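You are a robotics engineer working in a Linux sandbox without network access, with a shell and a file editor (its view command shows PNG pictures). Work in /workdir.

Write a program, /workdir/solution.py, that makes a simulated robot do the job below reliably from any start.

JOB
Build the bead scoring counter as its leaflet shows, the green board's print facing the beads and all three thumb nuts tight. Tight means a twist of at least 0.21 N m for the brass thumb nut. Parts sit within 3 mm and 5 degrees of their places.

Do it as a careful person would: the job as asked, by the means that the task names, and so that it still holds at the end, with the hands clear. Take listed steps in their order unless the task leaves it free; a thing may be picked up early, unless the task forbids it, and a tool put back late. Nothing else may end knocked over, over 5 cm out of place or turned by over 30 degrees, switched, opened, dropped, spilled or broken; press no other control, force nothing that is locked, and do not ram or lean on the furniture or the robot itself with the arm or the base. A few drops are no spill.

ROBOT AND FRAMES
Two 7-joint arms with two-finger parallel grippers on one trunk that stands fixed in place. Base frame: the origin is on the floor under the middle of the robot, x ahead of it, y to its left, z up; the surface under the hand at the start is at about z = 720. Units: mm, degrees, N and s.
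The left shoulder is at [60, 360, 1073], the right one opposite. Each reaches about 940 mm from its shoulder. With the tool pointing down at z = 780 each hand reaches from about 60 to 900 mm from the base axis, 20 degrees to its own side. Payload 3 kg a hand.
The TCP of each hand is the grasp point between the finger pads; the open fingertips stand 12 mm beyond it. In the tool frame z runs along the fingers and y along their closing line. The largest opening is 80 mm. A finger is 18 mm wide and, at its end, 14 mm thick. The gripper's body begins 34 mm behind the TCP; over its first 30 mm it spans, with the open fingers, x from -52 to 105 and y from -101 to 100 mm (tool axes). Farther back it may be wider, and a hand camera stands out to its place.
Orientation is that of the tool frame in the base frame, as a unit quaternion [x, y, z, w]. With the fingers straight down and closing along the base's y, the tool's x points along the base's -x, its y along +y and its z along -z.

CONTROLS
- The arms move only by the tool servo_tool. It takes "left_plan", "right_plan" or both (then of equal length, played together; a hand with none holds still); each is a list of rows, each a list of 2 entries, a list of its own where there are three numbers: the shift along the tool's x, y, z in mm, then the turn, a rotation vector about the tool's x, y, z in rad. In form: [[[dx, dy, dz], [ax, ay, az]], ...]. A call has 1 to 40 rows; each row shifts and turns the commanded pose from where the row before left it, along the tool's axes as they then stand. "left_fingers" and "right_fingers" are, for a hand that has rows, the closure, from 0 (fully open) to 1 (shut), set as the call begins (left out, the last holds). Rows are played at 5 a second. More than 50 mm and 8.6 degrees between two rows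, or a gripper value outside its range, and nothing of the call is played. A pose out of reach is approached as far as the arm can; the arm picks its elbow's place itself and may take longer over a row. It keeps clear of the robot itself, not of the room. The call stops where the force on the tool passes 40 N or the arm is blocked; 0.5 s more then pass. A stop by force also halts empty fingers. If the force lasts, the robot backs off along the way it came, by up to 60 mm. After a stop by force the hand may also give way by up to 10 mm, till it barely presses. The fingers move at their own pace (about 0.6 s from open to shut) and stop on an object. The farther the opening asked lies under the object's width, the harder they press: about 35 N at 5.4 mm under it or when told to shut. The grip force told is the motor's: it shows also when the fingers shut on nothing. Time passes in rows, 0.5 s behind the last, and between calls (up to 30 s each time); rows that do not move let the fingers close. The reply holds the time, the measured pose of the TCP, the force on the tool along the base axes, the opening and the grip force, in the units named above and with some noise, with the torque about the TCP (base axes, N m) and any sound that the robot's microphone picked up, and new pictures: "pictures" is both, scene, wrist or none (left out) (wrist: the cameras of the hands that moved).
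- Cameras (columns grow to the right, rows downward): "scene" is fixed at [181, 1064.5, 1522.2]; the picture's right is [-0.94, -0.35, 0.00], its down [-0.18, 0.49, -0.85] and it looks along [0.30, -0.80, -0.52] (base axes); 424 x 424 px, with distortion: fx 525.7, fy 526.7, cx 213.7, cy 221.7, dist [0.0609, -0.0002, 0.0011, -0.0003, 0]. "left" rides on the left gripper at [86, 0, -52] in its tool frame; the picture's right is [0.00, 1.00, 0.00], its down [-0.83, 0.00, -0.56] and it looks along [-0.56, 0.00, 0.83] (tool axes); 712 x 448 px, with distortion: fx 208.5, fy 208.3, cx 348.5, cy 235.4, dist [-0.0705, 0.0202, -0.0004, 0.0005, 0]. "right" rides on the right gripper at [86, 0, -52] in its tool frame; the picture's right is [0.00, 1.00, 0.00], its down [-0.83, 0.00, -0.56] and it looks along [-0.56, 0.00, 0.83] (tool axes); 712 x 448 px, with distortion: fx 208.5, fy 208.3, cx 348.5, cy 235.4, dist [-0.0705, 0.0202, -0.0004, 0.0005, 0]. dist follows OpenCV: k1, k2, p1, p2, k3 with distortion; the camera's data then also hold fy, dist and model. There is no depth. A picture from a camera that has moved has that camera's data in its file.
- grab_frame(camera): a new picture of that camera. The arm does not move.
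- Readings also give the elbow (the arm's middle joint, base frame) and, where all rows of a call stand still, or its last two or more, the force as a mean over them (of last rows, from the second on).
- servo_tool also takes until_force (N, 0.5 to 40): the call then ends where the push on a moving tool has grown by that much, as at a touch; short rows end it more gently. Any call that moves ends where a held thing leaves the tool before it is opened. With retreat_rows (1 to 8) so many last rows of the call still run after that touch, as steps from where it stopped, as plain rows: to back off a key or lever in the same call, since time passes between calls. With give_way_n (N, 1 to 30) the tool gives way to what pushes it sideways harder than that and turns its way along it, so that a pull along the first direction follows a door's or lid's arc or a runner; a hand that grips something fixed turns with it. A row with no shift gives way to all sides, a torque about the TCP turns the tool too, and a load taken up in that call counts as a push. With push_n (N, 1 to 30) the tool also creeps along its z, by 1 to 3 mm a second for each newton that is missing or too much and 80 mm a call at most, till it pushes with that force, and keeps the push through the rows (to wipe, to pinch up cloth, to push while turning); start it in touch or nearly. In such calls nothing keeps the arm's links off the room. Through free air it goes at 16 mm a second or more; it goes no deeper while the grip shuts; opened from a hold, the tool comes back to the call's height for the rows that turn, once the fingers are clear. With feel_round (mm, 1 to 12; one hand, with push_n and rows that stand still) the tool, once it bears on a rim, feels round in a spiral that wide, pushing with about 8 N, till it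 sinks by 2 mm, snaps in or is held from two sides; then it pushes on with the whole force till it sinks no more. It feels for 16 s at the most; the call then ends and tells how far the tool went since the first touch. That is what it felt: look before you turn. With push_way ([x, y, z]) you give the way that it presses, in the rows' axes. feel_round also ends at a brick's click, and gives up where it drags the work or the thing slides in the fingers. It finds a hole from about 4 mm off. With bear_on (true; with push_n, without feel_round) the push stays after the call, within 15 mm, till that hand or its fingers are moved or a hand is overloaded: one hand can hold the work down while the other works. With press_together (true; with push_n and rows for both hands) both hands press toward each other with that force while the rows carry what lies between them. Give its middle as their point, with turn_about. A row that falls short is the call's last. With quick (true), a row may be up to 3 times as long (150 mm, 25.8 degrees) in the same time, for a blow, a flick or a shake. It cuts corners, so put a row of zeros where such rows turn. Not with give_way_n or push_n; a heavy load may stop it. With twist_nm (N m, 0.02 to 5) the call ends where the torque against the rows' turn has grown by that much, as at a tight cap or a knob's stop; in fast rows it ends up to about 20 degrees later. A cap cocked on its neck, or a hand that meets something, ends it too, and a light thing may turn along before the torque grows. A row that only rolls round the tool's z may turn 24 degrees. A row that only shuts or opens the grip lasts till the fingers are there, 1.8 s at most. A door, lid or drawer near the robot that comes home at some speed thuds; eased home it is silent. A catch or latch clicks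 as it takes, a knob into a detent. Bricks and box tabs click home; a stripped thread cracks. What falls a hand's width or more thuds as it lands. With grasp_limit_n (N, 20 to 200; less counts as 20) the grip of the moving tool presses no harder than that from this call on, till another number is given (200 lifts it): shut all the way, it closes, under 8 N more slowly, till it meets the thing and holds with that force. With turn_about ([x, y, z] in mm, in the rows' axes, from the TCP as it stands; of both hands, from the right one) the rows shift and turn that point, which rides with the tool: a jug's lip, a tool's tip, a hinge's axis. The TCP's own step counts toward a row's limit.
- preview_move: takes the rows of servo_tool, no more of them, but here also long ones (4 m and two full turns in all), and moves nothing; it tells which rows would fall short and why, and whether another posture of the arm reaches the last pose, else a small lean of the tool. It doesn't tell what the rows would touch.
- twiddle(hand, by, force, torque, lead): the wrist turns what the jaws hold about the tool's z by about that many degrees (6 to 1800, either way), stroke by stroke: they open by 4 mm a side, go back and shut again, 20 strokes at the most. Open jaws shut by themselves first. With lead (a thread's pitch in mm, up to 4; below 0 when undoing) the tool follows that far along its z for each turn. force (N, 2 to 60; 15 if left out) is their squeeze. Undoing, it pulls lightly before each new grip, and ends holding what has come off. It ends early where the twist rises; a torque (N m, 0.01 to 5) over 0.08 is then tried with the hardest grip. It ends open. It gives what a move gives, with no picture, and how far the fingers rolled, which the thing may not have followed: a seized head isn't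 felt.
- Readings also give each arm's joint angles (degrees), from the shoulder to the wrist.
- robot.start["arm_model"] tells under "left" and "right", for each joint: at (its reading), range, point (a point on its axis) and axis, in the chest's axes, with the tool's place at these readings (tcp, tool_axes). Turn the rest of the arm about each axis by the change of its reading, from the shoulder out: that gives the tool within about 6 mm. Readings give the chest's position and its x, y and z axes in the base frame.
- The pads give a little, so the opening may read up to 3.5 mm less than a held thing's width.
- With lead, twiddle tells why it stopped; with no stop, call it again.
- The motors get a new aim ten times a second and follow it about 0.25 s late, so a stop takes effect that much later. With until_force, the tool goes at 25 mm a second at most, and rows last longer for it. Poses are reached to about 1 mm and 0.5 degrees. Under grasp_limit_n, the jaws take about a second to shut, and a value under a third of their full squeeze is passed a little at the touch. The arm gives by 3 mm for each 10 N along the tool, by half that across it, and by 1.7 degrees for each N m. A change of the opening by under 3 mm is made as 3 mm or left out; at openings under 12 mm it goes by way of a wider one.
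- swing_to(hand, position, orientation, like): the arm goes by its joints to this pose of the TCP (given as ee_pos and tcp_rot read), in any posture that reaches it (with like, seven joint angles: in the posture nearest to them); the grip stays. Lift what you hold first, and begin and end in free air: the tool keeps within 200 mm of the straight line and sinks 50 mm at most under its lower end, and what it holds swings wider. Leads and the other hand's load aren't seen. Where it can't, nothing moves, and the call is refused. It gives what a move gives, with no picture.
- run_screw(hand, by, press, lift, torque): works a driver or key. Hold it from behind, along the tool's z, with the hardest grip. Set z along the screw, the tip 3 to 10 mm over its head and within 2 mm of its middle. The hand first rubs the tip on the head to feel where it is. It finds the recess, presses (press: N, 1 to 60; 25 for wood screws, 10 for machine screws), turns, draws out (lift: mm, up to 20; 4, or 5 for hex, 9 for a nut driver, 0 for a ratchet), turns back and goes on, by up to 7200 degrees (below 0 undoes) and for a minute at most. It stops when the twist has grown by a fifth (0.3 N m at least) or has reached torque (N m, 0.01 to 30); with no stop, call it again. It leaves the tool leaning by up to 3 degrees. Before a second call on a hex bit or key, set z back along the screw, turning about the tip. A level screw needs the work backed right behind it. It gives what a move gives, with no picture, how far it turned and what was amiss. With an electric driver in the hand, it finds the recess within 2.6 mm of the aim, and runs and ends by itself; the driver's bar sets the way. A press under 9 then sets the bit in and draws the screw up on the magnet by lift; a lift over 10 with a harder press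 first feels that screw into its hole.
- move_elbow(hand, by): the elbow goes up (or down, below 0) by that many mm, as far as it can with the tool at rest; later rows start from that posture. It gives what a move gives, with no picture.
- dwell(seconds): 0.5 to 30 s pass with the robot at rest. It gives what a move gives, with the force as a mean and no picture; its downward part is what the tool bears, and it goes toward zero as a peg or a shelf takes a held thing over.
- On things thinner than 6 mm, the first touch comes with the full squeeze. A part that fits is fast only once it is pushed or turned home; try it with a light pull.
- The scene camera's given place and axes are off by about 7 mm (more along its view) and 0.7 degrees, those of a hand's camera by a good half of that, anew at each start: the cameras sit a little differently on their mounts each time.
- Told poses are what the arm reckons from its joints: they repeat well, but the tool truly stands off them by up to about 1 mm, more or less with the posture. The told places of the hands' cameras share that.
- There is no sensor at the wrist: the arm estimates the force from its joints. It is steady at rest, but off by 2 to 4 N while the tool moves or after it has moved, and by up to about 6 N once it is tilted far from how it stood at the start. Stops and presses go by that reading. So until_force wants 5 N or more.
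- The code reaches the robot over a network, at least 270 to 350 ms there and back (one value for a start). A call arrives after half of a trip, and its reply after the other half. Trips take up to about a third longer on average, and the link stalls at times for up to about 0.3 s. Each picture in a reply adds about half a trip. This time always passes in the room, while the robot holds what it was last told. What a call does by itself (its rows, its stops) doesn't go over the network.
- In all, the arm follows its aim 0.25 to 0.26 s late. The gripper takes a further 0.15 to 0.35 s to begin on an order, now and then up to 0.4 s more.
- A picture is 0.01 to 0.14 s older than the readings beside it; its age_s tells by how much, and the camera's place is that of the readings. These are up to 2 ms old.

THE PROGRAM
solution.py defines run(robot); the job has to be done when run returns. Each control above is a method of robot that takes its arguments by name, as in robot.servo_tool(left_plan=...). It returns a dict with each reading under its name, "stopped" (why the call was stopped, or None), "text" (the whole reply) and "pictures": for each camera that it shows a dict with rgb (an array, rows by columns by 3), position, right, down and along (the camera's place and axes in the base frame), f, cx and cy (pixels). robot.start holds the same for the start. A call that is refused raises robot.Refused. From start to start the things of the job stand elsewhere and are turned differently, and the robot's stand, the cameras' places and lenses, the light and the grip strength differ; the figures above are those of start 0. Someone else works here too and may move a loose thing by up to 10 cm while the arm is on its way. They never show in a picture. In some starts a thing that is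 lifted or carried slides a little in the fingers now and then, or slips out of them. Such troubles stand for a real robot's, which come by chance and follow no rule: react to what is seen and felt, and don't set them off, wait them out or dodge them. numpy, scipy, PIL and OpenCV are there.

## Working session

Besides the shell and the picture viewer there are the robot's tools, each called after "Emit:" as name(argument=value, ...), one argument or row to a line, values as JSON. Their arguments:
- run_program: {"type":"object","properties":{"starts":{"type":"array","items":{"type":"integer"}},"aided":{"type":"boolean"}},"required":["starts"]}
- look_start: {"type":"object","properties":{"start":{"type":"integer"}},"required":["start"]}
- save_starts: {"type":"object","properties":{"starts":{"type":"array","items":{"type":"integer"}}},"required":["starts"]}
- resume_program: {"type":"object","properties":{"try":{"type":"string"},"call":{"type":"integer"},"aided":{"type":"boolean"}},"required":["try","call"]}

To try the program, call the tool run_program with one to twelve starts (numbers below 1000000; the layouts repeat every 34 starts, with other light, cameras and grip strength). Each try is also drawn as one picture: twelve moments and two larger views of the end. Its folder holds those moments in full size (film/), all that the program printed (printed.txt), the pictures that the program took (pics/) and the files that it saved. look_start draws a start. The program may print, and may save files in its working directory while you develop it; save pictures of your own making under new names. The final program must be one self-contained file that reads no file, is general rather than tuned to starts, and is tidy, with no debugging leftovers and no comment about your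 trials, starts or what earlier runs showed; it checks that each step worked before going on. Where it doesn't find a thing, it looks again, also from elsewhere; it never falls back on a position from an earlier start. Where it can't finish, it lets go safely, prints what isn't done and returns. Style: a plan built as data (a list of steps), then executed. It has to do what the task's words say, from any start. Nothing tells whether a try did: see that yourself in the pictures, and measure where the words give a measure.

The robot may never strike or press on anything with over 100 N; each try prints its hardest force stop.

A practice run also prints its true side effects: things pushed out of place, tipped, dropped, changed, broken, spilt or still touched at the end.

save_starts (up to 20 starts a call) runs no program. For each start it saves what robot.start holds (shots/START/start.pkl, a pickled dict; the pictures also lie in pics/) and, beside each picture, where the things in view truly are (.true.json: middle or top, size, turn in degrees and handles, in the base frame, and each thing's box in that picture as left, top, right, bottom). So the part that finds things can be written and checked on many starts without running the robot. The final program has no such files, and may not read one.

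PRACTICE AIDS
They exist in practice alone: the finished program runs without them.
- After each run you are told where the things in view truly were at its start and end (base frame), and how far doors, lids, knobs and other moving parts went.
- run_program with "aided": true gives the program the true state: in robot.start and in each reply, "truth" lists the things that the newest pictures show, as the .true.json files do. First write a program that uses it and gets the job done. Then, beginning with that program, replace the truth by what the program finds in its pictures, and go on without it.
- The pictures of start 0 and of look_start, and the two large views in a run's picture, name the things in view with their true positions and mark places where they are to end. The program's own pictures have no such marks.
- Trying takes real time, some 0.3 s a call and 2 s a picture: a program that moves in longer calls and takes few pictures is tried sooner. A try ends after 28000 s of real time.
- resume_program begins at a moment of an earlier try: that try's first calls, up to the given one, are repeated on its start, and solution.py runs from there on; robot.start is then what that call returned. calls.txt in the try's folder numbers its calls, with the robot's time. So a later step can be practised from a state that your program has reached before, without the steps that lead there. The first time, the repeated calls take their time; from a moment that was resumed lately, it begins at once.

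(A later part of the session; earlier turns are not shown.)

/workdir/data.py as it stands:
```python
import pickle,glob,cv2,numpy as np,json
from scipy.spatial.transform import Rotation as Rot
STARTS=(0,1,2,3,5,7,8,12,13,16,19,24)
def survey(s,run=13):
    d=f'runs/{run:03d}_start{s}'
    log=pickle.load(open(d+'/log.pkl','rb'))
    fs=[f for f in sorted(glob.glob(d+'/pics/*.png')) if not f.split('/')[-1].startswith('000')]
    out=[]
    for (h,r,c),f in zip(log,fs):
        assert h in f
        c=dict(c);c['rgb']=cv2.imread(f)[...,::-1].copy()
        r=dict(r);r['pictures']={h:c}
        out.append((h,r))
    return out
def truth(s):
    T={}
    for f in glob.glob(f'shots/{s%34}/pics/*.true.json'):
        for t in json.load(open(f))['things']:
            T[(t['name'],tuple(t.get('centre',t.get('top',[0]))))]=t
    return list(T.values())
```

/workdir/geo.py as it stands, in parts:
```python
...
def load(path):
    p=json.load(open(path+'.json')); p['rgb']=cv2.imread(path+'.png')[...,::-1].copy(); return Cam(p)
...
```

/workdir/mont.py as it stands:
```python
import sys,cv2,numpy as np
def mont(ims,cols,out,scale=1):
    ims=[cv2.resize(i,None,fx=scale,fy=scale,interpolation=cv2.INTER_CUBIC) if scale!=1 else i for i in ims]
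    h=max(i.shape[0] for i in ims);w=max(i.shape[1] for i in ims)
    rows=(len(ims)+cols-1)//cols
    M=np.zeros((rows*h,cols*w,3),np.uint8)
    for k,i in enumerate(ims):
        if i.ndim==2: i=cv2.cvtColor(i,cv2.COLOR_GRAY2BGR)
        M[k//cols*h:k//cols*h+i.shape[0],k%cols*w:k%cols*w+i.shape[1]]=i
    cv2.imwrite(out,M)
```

View /workdir/v/a.png

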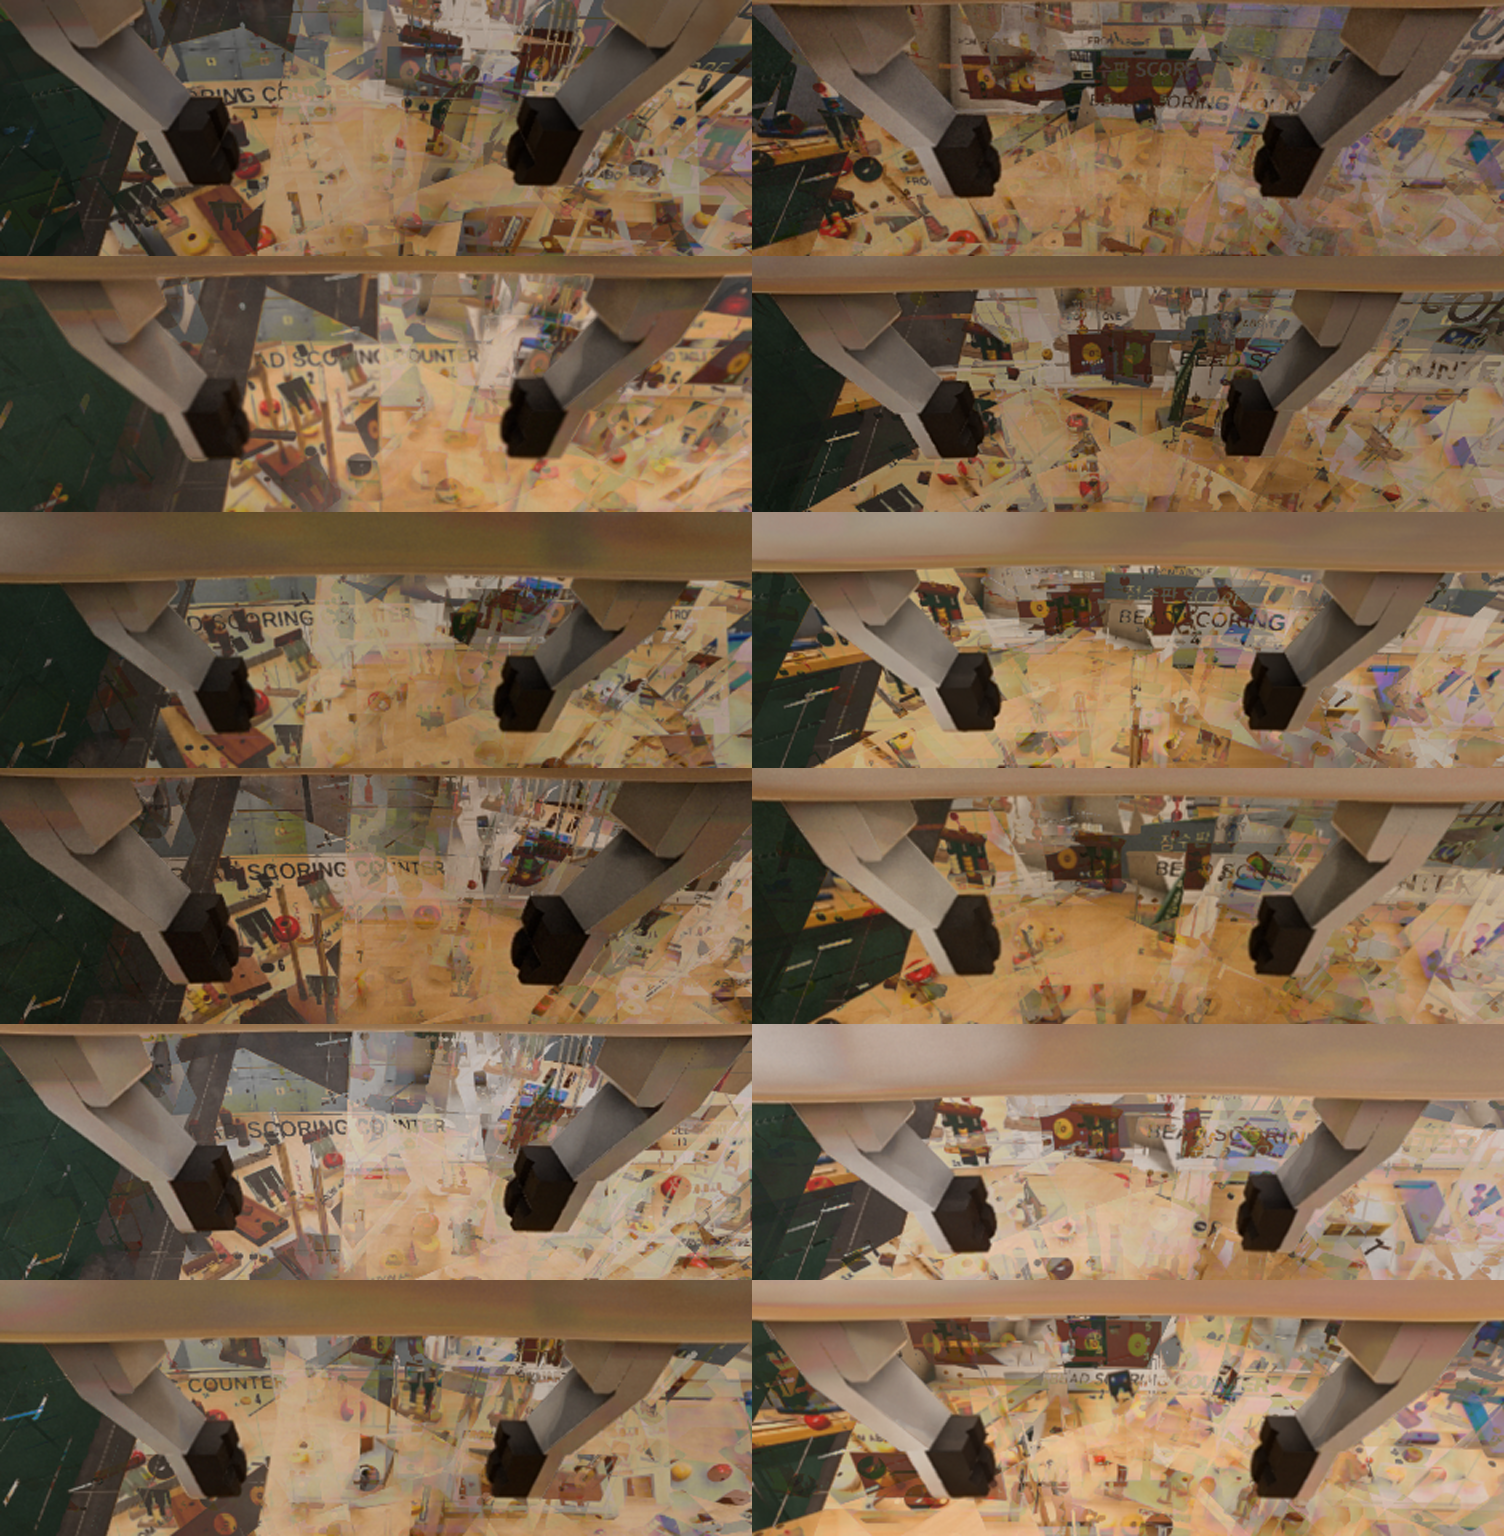

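```bash
cd /workdir; mkdir -p src; cat > src/a_camera.py <<'E'
import itertools

import cv2
import numpy as np
from scipy import ndimage
from scipy.optimize import least_squares
from scipy.spatial.transform import Rotation

TABLE = 720.0
AREA = (250, 960, -480, 440)          # the part of the table that is searched: x0, x1, y0, y1
PAD = np.array([2.0, 45.0, 0.0])      # middle of an open finger's dark pad, in the tool frame


def turn(axis, degrees):
    return Rotation.from_rotvec(np.radians(degrees) * np.asarray(axis, float)).as_matrix()


def unit(v):
    return v / np.linalg.norm(v, axis=-1, keepdims=True)


def tool_pose(reply, hand):
    return (np.array(reply[hand + "_ee_pos"], float),
            Rotation.from_quat(reply[hand + "_tcp_rot"]).as_matrix())


class View:
    """A picture of a hand camera, with the pose of the camera and of the tool."""

    def __init__(self, reply, hand, mount=np.zeros(6)):
        data = reply["pictures"][hand]
        self.hand = hand
        self.rgb = np.asarray(data["rgb"], np.float32)
        self.tcp, self.tool = tool_pose(reply, hand)
        self.gap = reply[hand + "_finger_gap"]
        self.focal = np.array([data["f"], data.get("fy", data["f"])])
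        self.centre = np.array([data["cx"], data["cy"]])
        self.dist = np.array(data.get("dist", np.zeros(5)), float)
        self.told = (np.array(data["position"], float),
                     np.array([data["right"], data["down"], data["along"]], float).T)
        self.remount(mount)

    def remount(self, mount):
        """Corrects the told camera pose by a shift (mm) and a turn (degrees) in its own axes."""
        place, axes = self.told
        self.place = place + axes @ mount[:3]
        self.axes = axes @ turn(mount[3:], 1)

    def project(self, points):
        q = (np.asarray(points) - self.place) @ self.axes
        depth = np.maximum(q[..., 2], 1e-3)
        x, y = np.clip(q[..., 0] / depth, -4, 4), np.clip(q[..., 1] / depth, -4, 4)
        k1, k2, p1, p2, k3 = self.dist
        r = x * x + y * y
        g = 1 + r * (k1 + r * (k2 + r * k3))
        return self.centre + self.focal * np.stack([x * g + 2 * p1 * x * y + p2 * (r + 2 * x * x),
                                                    y * g + 2 * p2 * x * y + p1 * (r + 2 * y * y)], -1)

    def ray(self, pixels):
        pixels = np.asarray(pixels, float)
        matrix = np.eye(3)
        matrix[[0, 1], [0, 1]], matrix[:2, 2] = self.focal, self.centre
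        flat = cv2.undistortPointsIter(pixels.reshape(-1, 1, 2), matrix, self.dist, None, None,
                                       (3, 50, 1e-9)).reshape(-1, 2)
        return unit(np.c_[flat, np.ones(len(flat))] @ self.axes.T).reshape(pixels.shape[:-1] + (3,))

    def on_level(self, pixels, z):
        d = self.ray(pixels)
        return self.place + d * ((z - self.place[2]) / d[..., 2])[..., None]

    def sample(self, pixels, image=None, how=cv2.INTER_LINEAR):
        pixels = np.asarray(pixels, np.float32)
        grid = pixels if pixels.ndim == 3 else pixels.reshape(-1, 1, 2)
        image = self.rgb if image is None else image
        return cv2.remap(image, grid, None, how).reshape(pixels.shape[:-1] + image.shape[2:])


def level_grid(area, z, step):
    x, y = np.meshgrid(np.arange(area[0], area[1], step), np.arange(area[2], area[3], step), indexing="ij")
    return np.stack([x, y, np.full(x.shape, float(z))], -1)


def match_features(views):
    """Pairs of rays (in camera axes) that show the same spot of the table in two views."""
    sift, grid, found = cv2.SIFT_create(1500, contrastThreshold=0.012), level_grid(AREA, TABLE + 5, 1.25), []
    for view in views:
        grey = view.sample(view.project(grid), view.rgb.mean(2), cv2.INTER_CUBIC)
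        keys, codes = sift.detectAndCompute(np.clip(grey, 0, 255).astype(np.uint8), None)
        spots = grid[0, 0] + 1.25 * np.array([(k.pt[1], k.pt[0], 0) for k in keys])
        found.append((spots, unit(spots - view.place) @ view.axes, codes))
    pairs = []
    for i, j in itertools.combinations(range(len(views)), 2):
        if np.linalg.norm(views[i].place - views[j].place) < 40:
            continue
        for best, second in cv2.BFMatcher().knnMatch(found[i][2], found[j][2], k=2):
            a, b = best.queryIdx, best.trainIdx
            if best.distance < 0.75 * second.distance and np.linalg.norm(found[i][0][a] - found[j][0][b]) < 25:
                pairs.append((i, j, found[i][1][a], found[j][1][b]))
    return [np.array(column) for column in zip(*pairs)]


def find_pads(views):
    """Pixels of the two open pads: they stay dark while the room behind them changes."""
    view = views[0]
    bright = np.max([v.rgb.max(2) for v in views], 0)
    pads = []
    for side in (-1, 1):
        u, v = view.project(view.tcp + view.tool @ (PAD * [1, side, 1])).astype(int)
        patch = bright[v - 50:v + 50, u - 50:u + 50]
        dark, light = np.percentile(patch, [6, 70])
        labels, _ = ndimage.label(ndimage.binary_opening(patch < 0.6 * dark + 0.4 * light, iterations=3))
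        sizes = np.bincount(labels[30:70, 30:70].ravel())
        blob = ndimage.binary_fill_holes(labels == 1 + sizes[1:].argmax())
        pads.append(np.array(ndimage.center_of_mass(blob))[::-1] + [u - 50, v - 50])
    return np.array(pads)
E
cat > t2.py <<'E'
exec(open('src/a_camera.py').read())
from data import *
import time
np.set_printoptions(precision=2,suppress=True,linewidth=160)
out={}
for s in STARTS:
    sv=survey(s)
    for h in ('left','right'):
        t=time.process_time()
        V=[View(r,h) for g,r in sv if g==h]
        I,J,A,B=match_features(V)
        def geo(m):
            for v in V: v.remount(m)
            P=np.array([v.place for v in V]);R=np.array([v.axes for v in V])
            a=np.einsum('nij,nj->ni',R[I],A);b=np.einsum('nij,nj->ni',R[J],B);t=P[J]-P[I];tn=unit(t)
            e=(np.cross(a,b)*tn).sum(1)/np.sqrt((np.cross(a,tn)**2).sum(1)+(np.cross(b,tn)**2).sum(1))*208
            n=np.cross(a,b); k=(np.cross(t,b)*n).sum(1)/(n*n).sum(1)
            return e,P[I]+k[:,None]*a
        m=least_squares(lambda m:np.r_[geo(m)[0],m[:3]/10],np.zeros(6),loss='cauchy',f_scale=.3).x
        e,X=geo(m); z=X[abs(e)<.4,2]
        g=np.arange(710,730,.1); mode=g[np.exp(-(z[:,None]-g)**2/2).sum(0).argmax()]
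        pads=find_pads(V); v=V[0]
        d=v.ray(pads)@v.tool; c=(v.place-v.tcp)@v.tool
        P=c+d*((45*np.array([-1,1])-c[1])/d[:,1])[:,None]
        k=(c[0]-2)/-d[:,0]; P=c+d*k[:,None]
        print(s,h,len(I),m,'mode %.1f n %d'%(mode,(abs(z-mode)<2).sum()),'pad',P[0,1:],P[1,1:],'%.1fs'%(time.process_time()-t))
        out[s,h]=(I,J,A,B,pads,m)
pickle.dump(out,open('cal.pkl','wb'))
E
python3 t2.py
```

```text
0 left 534 [-0.71 -2.39  6.14  0.28  0.16 -0.05] mode 721.0 n 33 pad [-43.57   0.79] [45.28  2.19] 1.1s
0 right 646 [ 1.16 -3.58  2.39 -0.71 -0.2   0.  ] mode 729.9 n 36 pad [-43.97   0.2 ] [44.66  0.88] 1.6s
1 left 437 [-0.67  0.07 -0.6  -0.    0.21  0.12] mode 729.9 n 36 pad [-43.97   0.02] [44.79  1.78] 1.0s
1 right 471 [-7.36 -4.34 -4.65 -0.16 -0.02  0.21] mode 718.6 n 23 pad [-43.72   1.42] [44.34  1.39] 1.4s
2 left 591 [-0.21  3.81 -6.18  0.2   0.13  0.2 ] mode 729.0 n 31 pad [-43.24   0.51] [44.86  1.24] 1.4s
2 right 618 [-0.99  2.42 -3.75 -0.04 -0.04  0.02] mode 720.0 n 41 pad [-47.72  -5.23] [44.6   0.45] 1.3s
3 left 599 [-0.24  8.89  8.11 -0.19  0.05 -0.4 ] mode 729.9 n 46 pad [-43.61   0.81] [45.05  1.83] 1.6s
3 right 596 [ 0.28  0.27 -0.7  -0.01 -0.05 -0.08] mode 728.7 n 34 pad [-43.02   0.37] [44.82  0.37] 1.4s
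5 left 626 [-0.54  2.18  3.86 -0.38  0.07 -0.12] mode 729.9 n 38 pad [-43.6    0.48] [45.56  2.36] 1.6s
5 right 675 [-2.55  6.66 -4.04 -0.31  0.05  0.16] mode 722.2 n 26 pad [-46.89  -5.2 ] [44.64  0.36] 1.5s
7 left 551 [-3.49  2.58 -5.67  0.    0.18  0.02] mode 729.9 n 44 pad [-44.27   1.19] [44.69  3.12] 1.4s
7 right 523 [-1.12  3.94  1.43 -0.35  0.22 -0.35] mode 722.7 n 41 pad [-43.75  -0.3 ] [44.58 -0.06] 1.2s
8 left 467 [ 0.07 -5.53  0.74 -0.36 -0.02  0.44] mode 729.9 n 33 pad [-43.93   0.98] [45.19  2.51] 1.2s
8 right 569 [-1.56  0.96 -3.81  0.07 -0.11  0.17] mode 721.4 n 26 pad [-44.02   0.4 ] [44.67  0.53] 1.3s
12 left 543 [ 1.61  0.01 -4.59 -0.35  0.14 -0.15] mode 729.9 n 33 pad [-43.52  -0.32] [44.73  0.22] 1.2s
12 right 552 [-3.6   7.81 -4.12  0.36 -0.31  0.07] mode 728.8 n 29 pad [-43.89  -0.2 ] [44.63  0.26] 1.4s
13 left 488 [-1.57  0.97 -2.29 -0.32 -0.07  0.38] mode 723.5 n 15 pad [-43.81   0.34] [44.55  0.53] 1.3s
13 right 455 [ 0.9  -3.77 -4.22  0.31 -0.01  0.02] mode 728.7 n 27 pad [-43.93   0.61] [44.64  0.9 ] 1.4s
16 left 473 [ 2.01  2.61  6.05  0.15 -0.03 -0.19] mode 729.9 n 42 pad [-43.47  -0.21] [45.15  1.47] 1.1s
16 right 537 [-2.21  1.35 -0.67 -0.24 -0.19 -0.13] mode 721.1 n 42 pad [-43.36  -0.13] [44.33  0.05] 1.3s
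19 left 499 [ 0.14  4.82 14.15 -0.25  0.02  0.45] mode 729.9 n 28 pad [-43.32   0.91] [45.27  1.64] 1.4s
19 right 503 [-1.57  2.67  0.27  0.22  0.62  0.03] mode 728.2 n 25 pad [-43.58   0.22] [44.4   0.49] 1.4s
24 left 603 [-3.07  2.85 -0.6   0.07 -0.12 -0.14] mode 726.3 n 25 pad [-44.58   0.94] [44.5   2.25] 1.6s
24 right 723 [-2.04  2.79 -2.99 -0.49 -0.03 -0.1 ] mode 729.9 n 56 pad [-47.53  -5.16] [44.06  0.4 ] 1.3s
```

```bash
cd /workdir; cat > t3.py <<'E'
exec(open('src/a_camera.py').read())
from data import *
from mont import mont
cal=pickle.load(open('cal.pkl','rb'));ims=[]
for s,h in ((0,'left'),(7,'left'),(2,'right'),(5,'right'),(13,'right'),(19,'right')):
    V=[View(r,h,cal[s,h][-1]) for g,r in survey(s) if g==h];v=V[0]
    b=np.max([w.rgb for w in V],0)
    y,z=np.meshgrid(np.arange(-70,70,.1),np.arange(-20,22,.1))
    P=v.tcp+np.stack([np.full(y.shape,9.),y,z],-1)@v.tool.T
    im=(255*(np.clip(v.sample(v.project(P),b,cv2.INTER_CUBIC),0,255)/255)**.6).astype(np.uint8)[...,::-1].copy()
    for k in range(-70,70,10): cv2.line(im,((k+70)*10,0),((k+70)*10,20),(0,255,0))
    for k in range(-20,22,10): cv2.line(im,(0,(k+20)*10),(20,(k+20)*10),(0,255,0))
    ims.append(np.hstack([im[:,:450],im[:,950:]]))
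mont(ims,2,'v/a.png')
E
python3 t3.py
```

```text
(no output)
```

View /workdir/v/a.png

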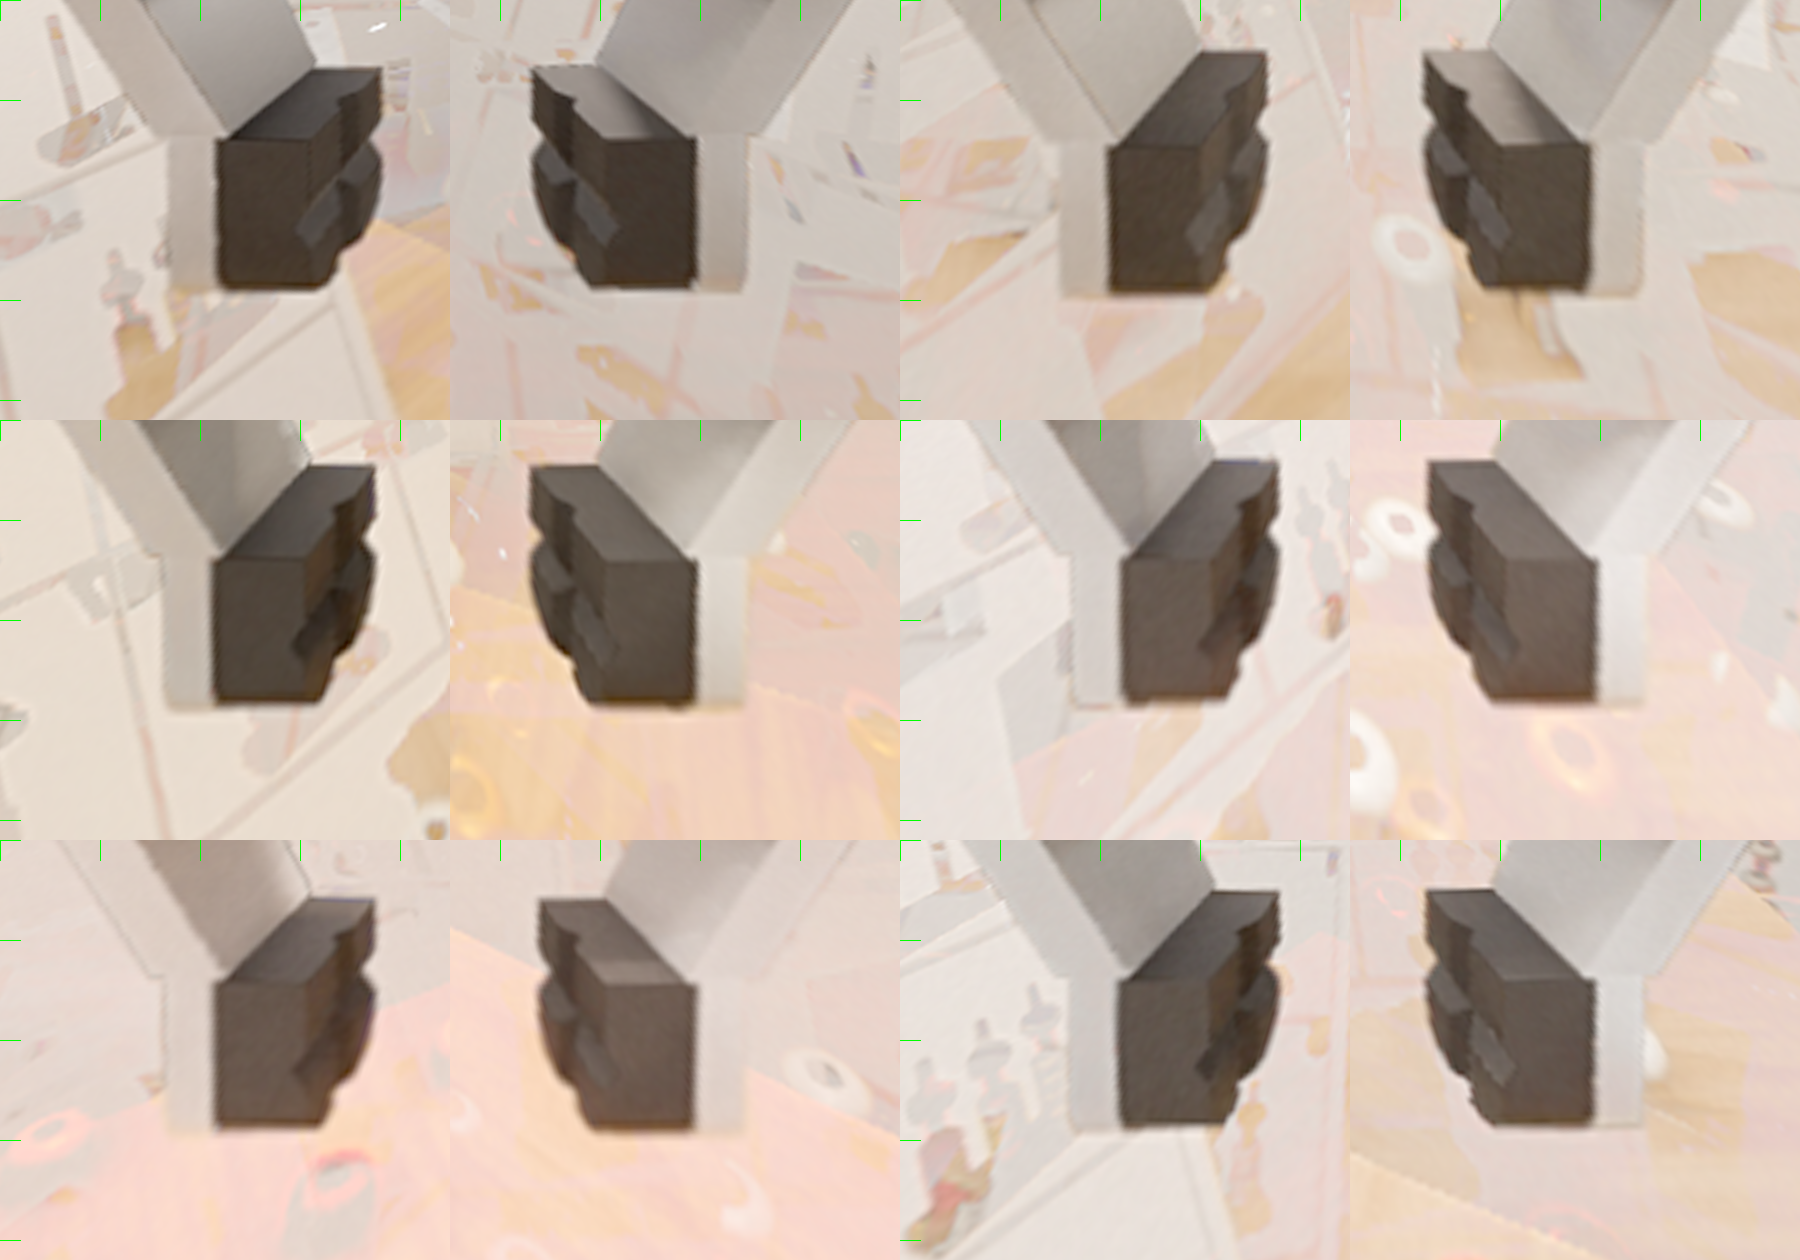

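```bash
cd /workdir; python3 - <<'E'
s=open('src/a_camera.py').read()
s=s[:s.index('def find_pads')]
s=s.replace("PAD = np.array([2.0, 45.0, 0.0])      # middle of an open finger's dark pad, in the tool frame\n","")
s+='''def strokes(start, end, count):
    """A straight edge cut into short pieces: an array of [piece, end, xyz]."""
    points = np.linspace(start, end, count + 1)
    return np.stack([points[:-1], points[1:]], 1)


def find_edges(view, image, pieces, reach, signed):
    """The strongest step within reach (px) across each piece: pixels, normals and strengths.

    With signed, only a rise from the piece's left to its right counts."""
    ends = view.project(pieces)
    along = unit(ends[:, 1] - ends[:, 0] + 1e-9)
    normal = along[:, ::-1] * [-1, 1]
    offsets = np.arange(-reach - 1, reach + 1.01, 0.25)
    profile = 0
    for share in (0.2, 0.5, 0.8):
        middle = ends[:, 0] + share * (ends[:, 1] - ends[:, 0])
        profile = profile + view.sample(middle[:, None] + offsets[:, None] * normal[:, None], image) / 3
    slope = ndimage.gaussian_filter1d(np.atleast_3d(profile), 2.5, axis=1, order=1, mode="nearest") * 4
    slope = np.maximum(slope.mean(2), 0) if signed else np.linalg.norm(slope, axis=2)
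    best = 4 + (slope * np.exp(-0.4 * (offsets / reach) ** 2))[:, 4:-4].argmax(1)
    for _ in range(3):
        rows = np.arange(len(best))
        best = np.clip(best + (slope[rows, best + 1] > slope[rows, best])
                       - (slope[rows, best - 1] > slope[rows, best]), 1, len(offsets) - 2)
    before, peak, after = (slope[rows, best + k] for k in (-1, 0, 1))
    shift = offsets[best] + 0.125 * np.clip((after - before) / np.maximum(2 * peak - before - after, 1e-6), -2, 2)
    return view.project(pieces.mean(1)) + shift[:, None] * normal, normal, peak


def pad_edges(view, shift=np.zeros(3)):
    """Edges of the open fingers' dark pads, each with the pad to its left."""
    half = view.gap / 2
    right = np.concatenate([strokes([9, half + PAD_THICK, PAD_BACK + 2], [9, half + PAD_THICK, PAD_TIP - 2], 4),
                            strokes([9, half + PAD_THICK - 2, PAD_TIP], [9, half + 1, PAD_TIP], 3),
                            strokes([-9, half + 1, PAD_BACK2], [-9, half + 6, PAD_BACK2], 2)])
    both = np.concatenate([right, (right * [1, -1, 1])[:, ::-1]])
    return view.tcp + (both + shift) @ view.tool.T


def calibrate(views):
    """How the camera truly sits on the hand, from spots seen twice and from the finger pads."""
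    first, second, rays_a, rays_b = match_features(views)
    view, bright = views[0], np.max([v.rgb for v in views], 0)

    def misfit(mount, pads=None):
        for v in views:
            v.remount(mount)
        places, axes = np.array([v.place for v in views]), np.array([v.axes for v in views])
        a, b = np.einsum("nij,nj->ni", axes[first], rays_a), np.einsum("nij,nj->ni", axes[second], rays_b)
        base = unit(places[second] - places[first])
        skew = (np.cross(a, b) * base).sum(1) / np.sqrt((np.cross(a, base) ** 2 + np.cross(b, base) ** 2).sum(1))
        terms = [skew * view.focal[0], mount[:3] / 10]
        if pads is not None:
            terms.append(((view.project(pad_edges(view).mean(1)) - pads[0]) * pads[1]).sum(1))
        return np.concatenate(terms)

    mount = least_squares(misfit, np.zeros(6), loss="cauchy", f_scale=0.3).x
    for reach in (5, 2):
        misfit(mount)
        pads = find_edges(view, bright, pad_edges(view)[:, ::-1], reach, True)
        mount = least_squares(misfit, mount, args=(pads,), loss="soft_l1" if reach > 2 else "cauchy", f_scale=0.3).x
    misfit(mount)
    return mount
'''
open('src/a_camera.py','w').write(s)
E
cat > t2.py <<'E'
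exec(open('src/a_camera.py').read())
from data import *
np.set_printoptions(precision=2,suppress=True,linewidth=160)
PAD_THICK,PAD_BACK,PAD_TIP,PAD_BACK2=9.,-6.,9.,-6.
cal=pickle.load(open('cal.pkl','rb'));O={'left':[],'right':[]}
for s in STARTS:
    sv=survey(s)
    for h in ('left','right'):
        V=[View(r,h,cal[s,h][-1]) for g,r in sv if g==h];v=V[0]
        b=np.max([w.rgb for w in V],0)
        P=pad_edges(v)
        for sg in (1,-1):
            uv,n,k=find_edges(v,b,P[:,::sg],5,True)
            if k.mean()>15: break
        d=v.ray(uv)@v.tool;c=(v.place-v.tcp)@v.tool;X=((P.mean(1)-v.tcp)@v.tool)[:,0]
        Q=c+d*((X-c[0])/d[:,0])[:,None]
        o=[np.median(Q[:4,1]),np.median(Q[9:13,1]),np.median(Q[4:7,2]),np.median(Q[13:16,2]),np.median(Q[7:9,2]),np.median(Q[16:,2])]
        print(s,h,sg,v.gap,np.array(o),k.min().round());O[h].append(o)
for h in O: print(h,np.median(O[h],0),np.std(O[h],0))
E
python3 t2.py
```

```text
0 left 1 80.0 [ 49.77 -48.53   9.     9.18  -6.05  -5.78] 32.0
0 right 1 80.0 [ 49.72 -48.62   9.13   9.09  -5.6   -5.56] 43.0
1 left 1 80.0 [ 49.06 -48.91   8.11   8.32  -6.44  -6.23] 21.0
1 right 1 80.0 [ 49.59 -48.7    9.74   9.67  -5.14  -5.11] 31.0
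2 left 1 80.1 [ 49.58 -48.19   8.67   8.77  -5.58  -5.56] 30.0
2 right 1 80.1 [ 49.75 -48.99   8.84   8.6   -5.88  -5.89] 52.0
3 left 1 80.1 [ 49.64 -48.77   9.12   9.22  -5.62  -5.56] 35.0
3 right 1 80.1 [ 49.86 -47.97   8.7    8.66  -5.88  -5.98] 44.0
5 left 1 80.0 [ 50.06 -48.74   8.77   8.96  -5.91  -6.02] 35.0
5 right 1 80.0 [ 49.8  -48.12   8.53   8.44  -5.77  -5.91] 54.0
7 left 1 80.0 [ 49.24 -49.27   9.28   9.57  -5.29  -5.17] 19.0
7 right 1 80.0 [ 49.61 -48.78   8.22   7.97  -6.37  -6.44] 47.0
8 left 1 80.0 [ 49.65 -48.85   9.18   9.32  -5.55  -5.69] 30.0
8 right 1 80.0 [ 49.86 -48.78   8.97   9.02  -5.67  -5.59] 42.0
12 left 1 80.1 [ 49.52 -48.24   8.12   8.2   -6.27  -6.14] 33.0
12 right 1 80.1 [ 49.83 -48.65   8.65   8.55  -5.96  -5.95] 36.0
13 left 1 80.0 [ 49.5  -48.67   8.48   8.53  -5.82  -5.82] 38.0
13 right 1 80.0 [ 49.6  -48.8    9.35   8.95  -5.34  -5.49] 44.0
16 left 1 80.1 [ 49.32 -48.4    7.88   8.05  -6.48  -6.58] 22.0
16 right 1 80.1 [ 49.4  -48.27   8.27   8.08  -6.26  -6.31] 33.0
19 left 1 79.9 [ 49.97 -48.47   9.41   9.32  -5.57  -5.5 ] 30.0
19 right 1 79.9 [ 49.52 -48.43   8.76   8.79  -5.74  -5.57] 54.0
24 left 1 80.0 [ 48.96 -49.55   9.15   9.18  -5.32  -5.33] 33.0
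24 right 1 80.0 [ 49.27 -49.03   8.76   8.5   -5.76  -5.93] 51.0
left [ 49.55 -48.71   8.89   9.07  -5.72  -5.73] [0.32 0.38 0.49 0.48 0.39 0.39]
right [ 49.67 -48.68   8.76   8.63  -5.76  -5.9 ] [0.18 0.32 0.41 0.44 0.33 0.35]
```

```bash
cd /workdir; python3 - <<'E'
s=open('src/a_camera.py').read()
a=s.index('def pad_edges');b=s.index('def calibrate')
s=s[:a]+'''def pad_edges(view):
    """The outer, lower and far edges of the fingers' dark pads."""
    half = view.gap / 2
    one = np.concatenate([strokes([9, half + 9.15, -4], [9, half + 9.15, 7], 4),
                          strokes([9, half + 7, 8.85], [9, half + 1, 8.85], 3),
                          strokes([-9, half + 1, -5.8], [-9, half + 6, -5.8], 2)])
    return view.tcp + np.concatenate([one, (one * [1, -1, 1])[:, ::-1]]) @ view.tool.T


'''+s[b:]
s=s.replace("pad_edges(view)[:, ::-1], reach","pad_edges(view), reach")
s=s.replace("""            terms.append(((view.project(pad_edges(view).mean(1)) - pads[0]) * pads[1]).sum(1))
""","""            terms += [((view.project(pad_edges(view).mean(1)) - pads[0]) * pads[1]).sum(1)] * 8
""")
open('src/a_camera.py','w').write(s)
E
cat > t2.py <<'E'
exec(open('src/a_camera.py').read())
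from data import *
np.set_printoptions(precision=2,suppress=True,linewidth=160)
cal=pickle.load(open('cal.pkl','rb'));M={}
for s in STARTS:
    sv=survey(s)
    for h in ('left','right'):
        V=[View(r,h) for g,r in sv if g==h];v=V[0]
        m=calibrate(V);M[s,h]=m
        uv,n,k=find_edges(v,np.max([w.rgb for w in V],0),pad_edges(v),2,True)
        e=((v.project(pad_edges(v).mean(1))-uv)*n).sum(1)
        print(s,h,m,m-cal[s,h][-1],np.abs(e).mean().round(2))
pickle.dump(M,open('mounts.pkl','wb'))
E
python3 t2.py
cat > t4.py <<'E'
exec(open('src/a_camera.py').read())
from data import *
from mont import mont
import sys
M=pickle.load(open('mounts.pkl','rb'));ims=[]
for s in map(int,sys.argv[1:]):
    V=[View(r,h,M[s,h]) for h,r in survey(s)]
    G=level_grid(AREA,737,1);S=[]
    for v in V:
        uv=v.project(G);t=v.sample(uv)
        ok=(uv[...,0]>2)&(uv[...,0]<709)&(uv[...,1]>2)&(uv[...,1]<300)&(unit(G-v.place)[...,2]<-.6)
        t[~ok]=np.nan;S.append(t)
    ims.append(np.nan_to_num(np.nanmedian(S,0))[::-1,::-1,::-1].astype(np.uint8))
mont(ims,2,'v/a.png')
E
python3 t4.py 0 1 2 3 2>/dev/null
```

```text
0 left [-1.43 -2.27  6.03  0.32  0.24 -0.04] [-0.72  0.12 -0.11  0.04  0.08  0.01] 0.24
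0 right [ 0.52 -3.39  2.22 -0.7  -0.14  0.01] [-0.64  0.18 -0.16  0.01  0.06  0.01] 0.1
1 left [-0.9  -0.44 -0.37 -0.04  0.25  0.06] [-0.22 -0.51  0.23 -0.03  0.04 -0.07] 0.1
1 right [-7.9  -3.87 -5.33 -0.15  0.05  0.21] [-0.55  0.48 -0.68  0.01  0.06 -0.  ] 0.12
2 left [-1.09  3.55 -6.8   0.17  0.24  0.21] [-0.88 -0.26 -0.61 -0.04  0.11  0.01] 0.18
2 right [-1.4   2.52 -3.42 -0.01 -0.    0.06] [-0.41  0.1   0.32  0.03  0.04  0.04] 0.1
3 left [-0.81  9.11  7.86 -0.16  0.12 -0.42] [-0.57  0.22 -0.24  0.04  0.08 -0.01] 0.14
3 right [-0.88 -0.18 -0.91 -0.1   0.08 -0.05] [-1.15 -0.45 -0.21 -0.09  0.13  0.03] 0.12
5 left [-1.33  2.41  4.29 -0.31  0.16 -0.12] [-0.79  0.24  0.43  0.07  0.09 -0.  ] 0.1
5 right [-3.58  6.3  -4.19 -0.38  0.16  0.19] [-1.03 -0.37 -0.15 -0.07  0.11  0.03] 0.14
7 left [-3.55  3.08 -5.97  0.06  0.2  -0.05] [-0.06  0.5  -0.3   0.06  0.02 -0.07] 0.12
7 right [-1.56  3.57  2.04 -0.36  0.25 -0.29] [-0.44 -0.37  0.62 -0.01  0.04  0.06] 0.13
8 left [-0.41 -5.18  0.67 -0.31  0.04  0.45] [-0.48  0.35 -0.07  0.05  0.06  0.01] 0.13
8 right [-2.26  1.18 -3.65  0.09 -0.03  0.16] [-0.69  0.23  0.15  0.02  0.08 -0.01] 0.09
12 left [ 0.78 -0.7  -4.62 -0.43  0.24 -0.16] [-0.83 -0.71 -0.03 -0.08  0.1  -0.01] 0.13
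12 right [-4.31  7.68 -3.86  0.34 -0.23  0.1 ] [-0.71 -0.13  0.27 -0.02  0.08  0.03] 0.12
13 left [-2.06  0.74 -2.28 -0.35 -0.01  0.38] [-0.49 -0.23  0.01 -0.03  0.05  0.01] 0.16
13 right [ 0.55 -3.5  -4.46  0.33  0.    0.09] [-0.35  0.27 -0.24  0.02  0.01  0.07] 0.12
16 left [ 1.43  1.82  6.25  0.08  0.05 -0.19] [-0.58 -0.79  0.2  -0.07  0.08 -0.  ] 0.1
16 right [-2.88  0.63 -0.75 -0.32 -0.12 -0.08] [-0.67 -0.72 -0.08 -0.09  0.07  0.05] 0.1
19 left [-0.71  5.21 13.95 -0.21  0.11  0.48] [-0.86  0.39 -0.19  0.04  0.09  0.03] 0.15
19 right [-2.3   2.52  0.07  0.18  0.71  0.02] [-0.73 -0.16 -0.2  -0.04  0.09 -0.01] 0.15
24 left [-2.69  3.14 -0.78  0.08 -0.16 -0.15] [ 0.38  0.28 -0.18  0.01 -0.05 -0.01] 0.14
24 right [-2.1   2.71 -2.94 -0.49 -0.03 -0.05] [-0.06 -0.09  0.06 -0.01 -0.01  0.05] 0.14
```

View /workdir/v/a.png

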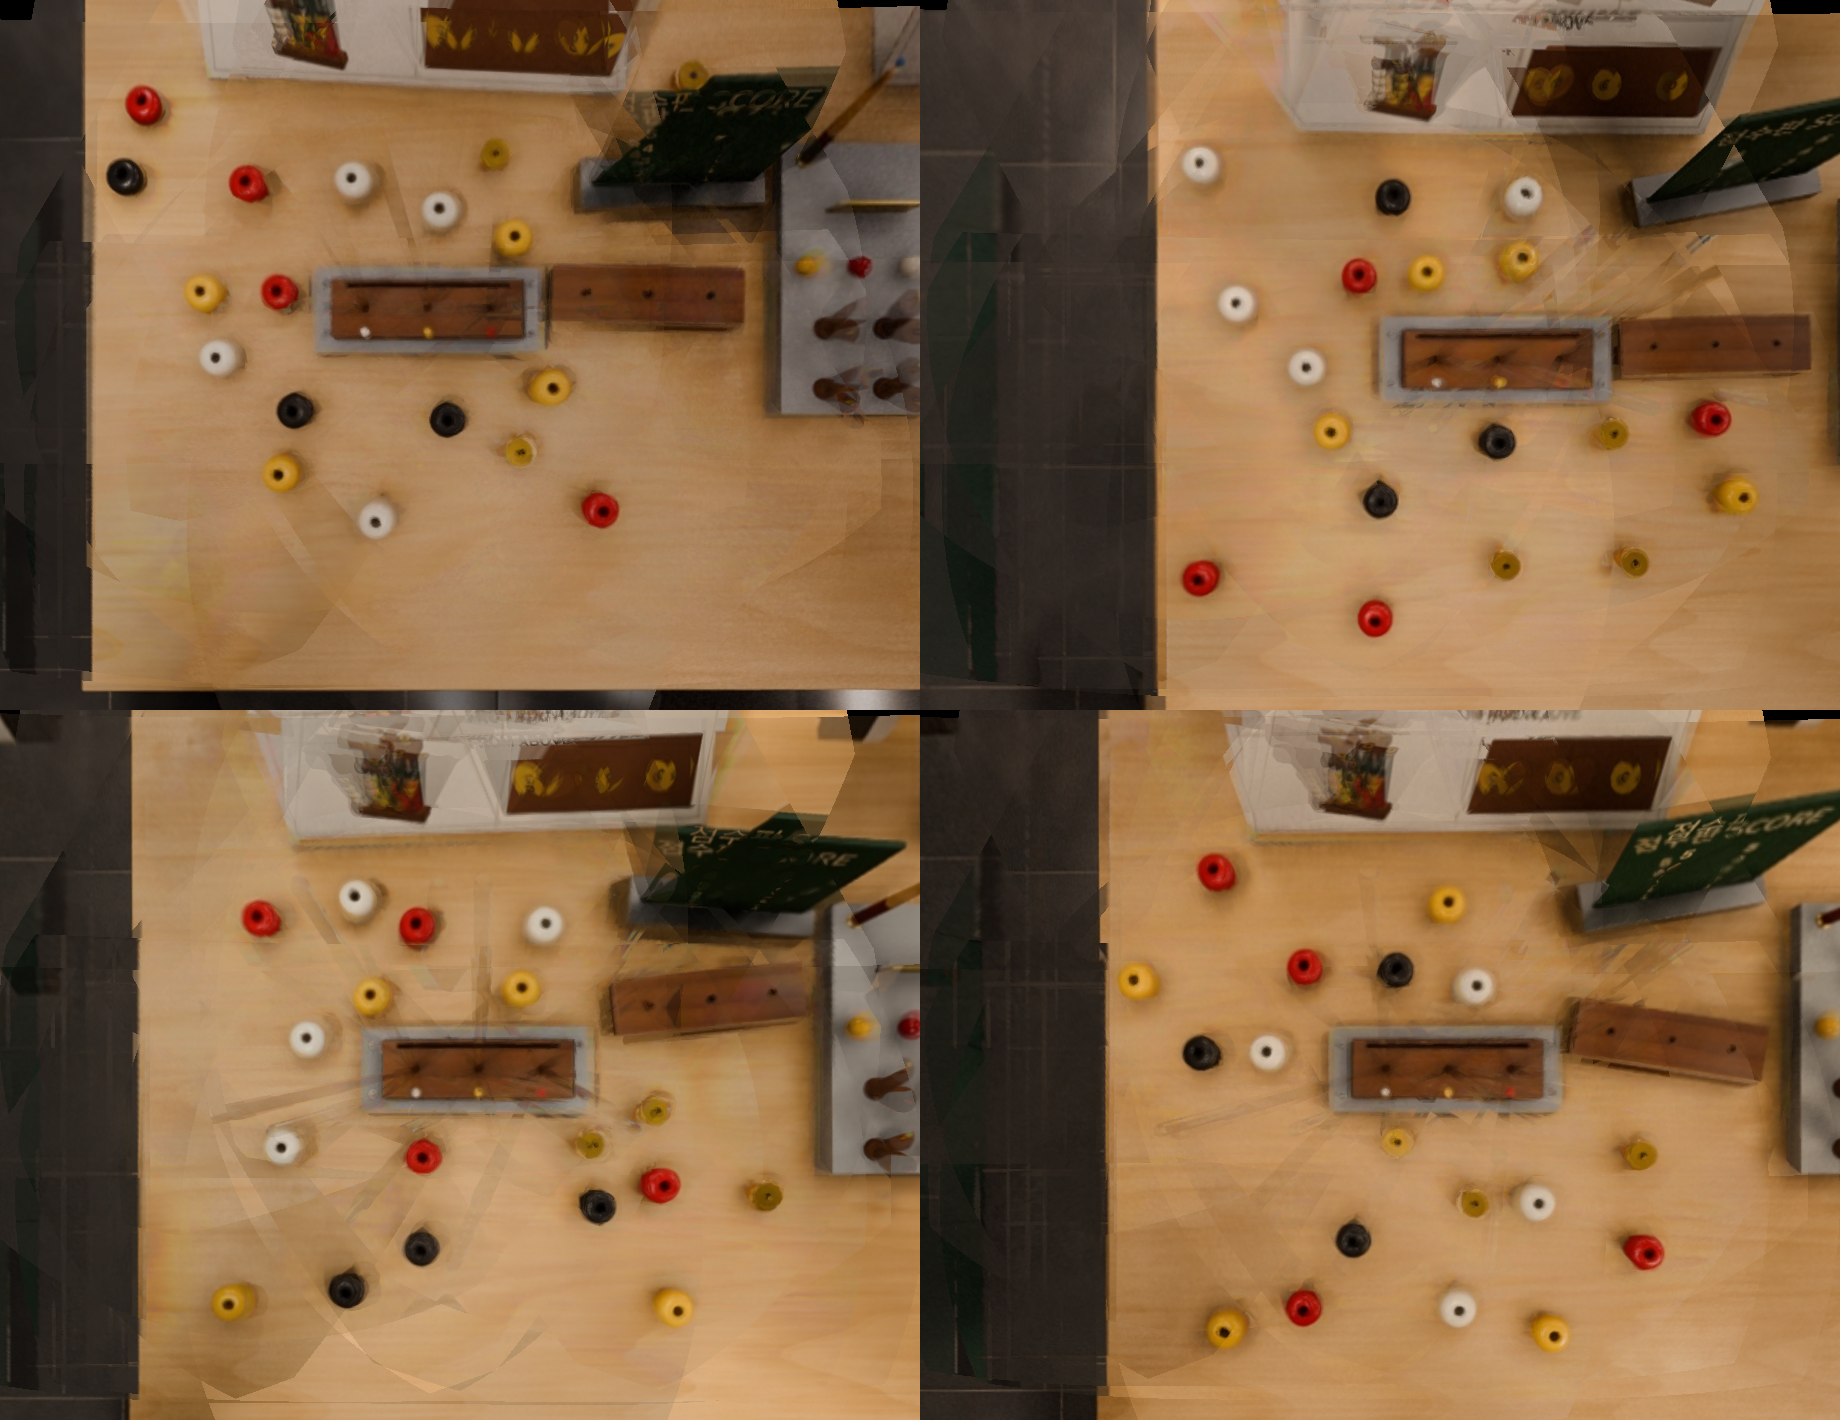

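```bash
cd /workdir
python3 - <<'E'
s=open('src/a_camera.py').read()
s=s.replace('''class View:
''','''def table_tone(rgb):
    """Lightness, redness and yellowness of each pixel, relative to the bare wooden table near it."""
    r, g, b = np.log(rgb + 8).transpose(2, 0, 1)
    tone = np.dstack([(r + g) / 2, r - g, g - b])
    wood = (r > 4.2) & (r - g > 0.1) & (r - g < 0.5) & (g - b > 0.15) & (g - b < 0.8)
    usual = np.median(tone[120:][wood[120:]], 0) if wood[120:].any() else np.median(tone, (0, 1))
    near = usual
    for slack in ([0.7, 0.1, 0.2], [0.4, 0.06, 0.12]):
        bare = (np.abs(tone - near) < slack).all(2).astype(np.float32)
        small = cv2.resize(np.dstack([(tone - usual) * bare[..., None], bare]), None, fx=0.125, fy=0.125,
                           interpolation=cv2.INTER_AREA)
        small = cv2.resize(cv2.GaussianBlur(small, None, 3), tone.shape[1::-1])
        near = usual + small[..., :3] / (small[..., 3:] + 0.02)
    return (tone - near).astype(np.float32)


class View:
''')
s=s.replace('''        self.tcp, self.tool = tool_pose(reply, hand)
''','''        self.tone = table_tone(self.rgb)
        self.tcp, self.tool = tool_pose(reply, hand)
''')
open('src/a_camera.py','w').write(s)
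E
cat > t5.py <<'E'
exec(open('src/a_camera.py').read())
from data import *
from mont import mont
import collections
np.set_printoptions(precision=2,suppress=True,linewidth=160)
M=pickle.load(open('mounts.pkl','rb'));ims=[];C=collections.defaultdict(list)
a=np.linspace(0,2*np.pi,24,endpoint=False);ring=np.c_[np.cos(a),np.sin(a),0*a]
for s in STARTS:
    V=[View(r,h,M[s,h]) for h,r in survey(s)]
    for t in truth(s):
        if 'bead' not in t['name']: continue
        c=np.array(t['centre'])
        for v in V:
            uv=v.project(c)
            if not(20<uv[0]<690 and 20<uv[1]<260 and unit(c-v.place)[2]<-.7): continue
            C[t['name']].append(np.median(v.sample(v.project(c+[0,0,8]+11*ring),v.tone),0))
            C['table'].append(np.median(v.sample(v.project(c+[0,0,0]+30*ring),v.tone),0))
    if s in (0,1,7,13):
        for k in (2,8): ims.append(np.clip(128+V[k].tone[::-1,::-1]*[80,250,200],0,255).astype(np.uint8)[...,::-1])
for k in C: print(k,len(C[k]),np.percentile(C[k],[2,10,50,90,98],axis=0).T)
mont(ims,2,'v/a.png')
E
python3 t5.py
```

```text
white score bead 334 [[ 0.05  0.12  0.17  0.22  0.26]
 [-0.21 -0.2  -0.17 -0.14 -0.12]
 [-0.36 -0.33 -0.26 -0.16 -0.13]]
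table 1207 [[-0.35 -0.15 -0.02  0.01  0.03]
 [-0.01 -0.    0.01  0.06  0.11]
 [-0.02 -0.01  0.02  0.17  0.33]]
black score bead 264 [[-1.78 -1.6  -1.4  -1.15 -0.97]
 [-0.13 -0.11 -0.06  0.03  0.12]
 [-0.35 -0.29 -0.18 -0.09 -0.02]]
yellow score bead 310 [[-0.08  0.03  0.09  0.13  0.16]
 [-0.01  0.01  0.04  0.07  0.1 ]
 [ 0.08  0.16  0.56  1.49  1.85]]
red score bead 299 [[-1.27 -1.08 -0.81 -0.5  -0.39]
 [ 0.86  1.04  1.44  1.88  2.06]
 [-0.27 -0.16  0.1   0.37  0.51]]
```

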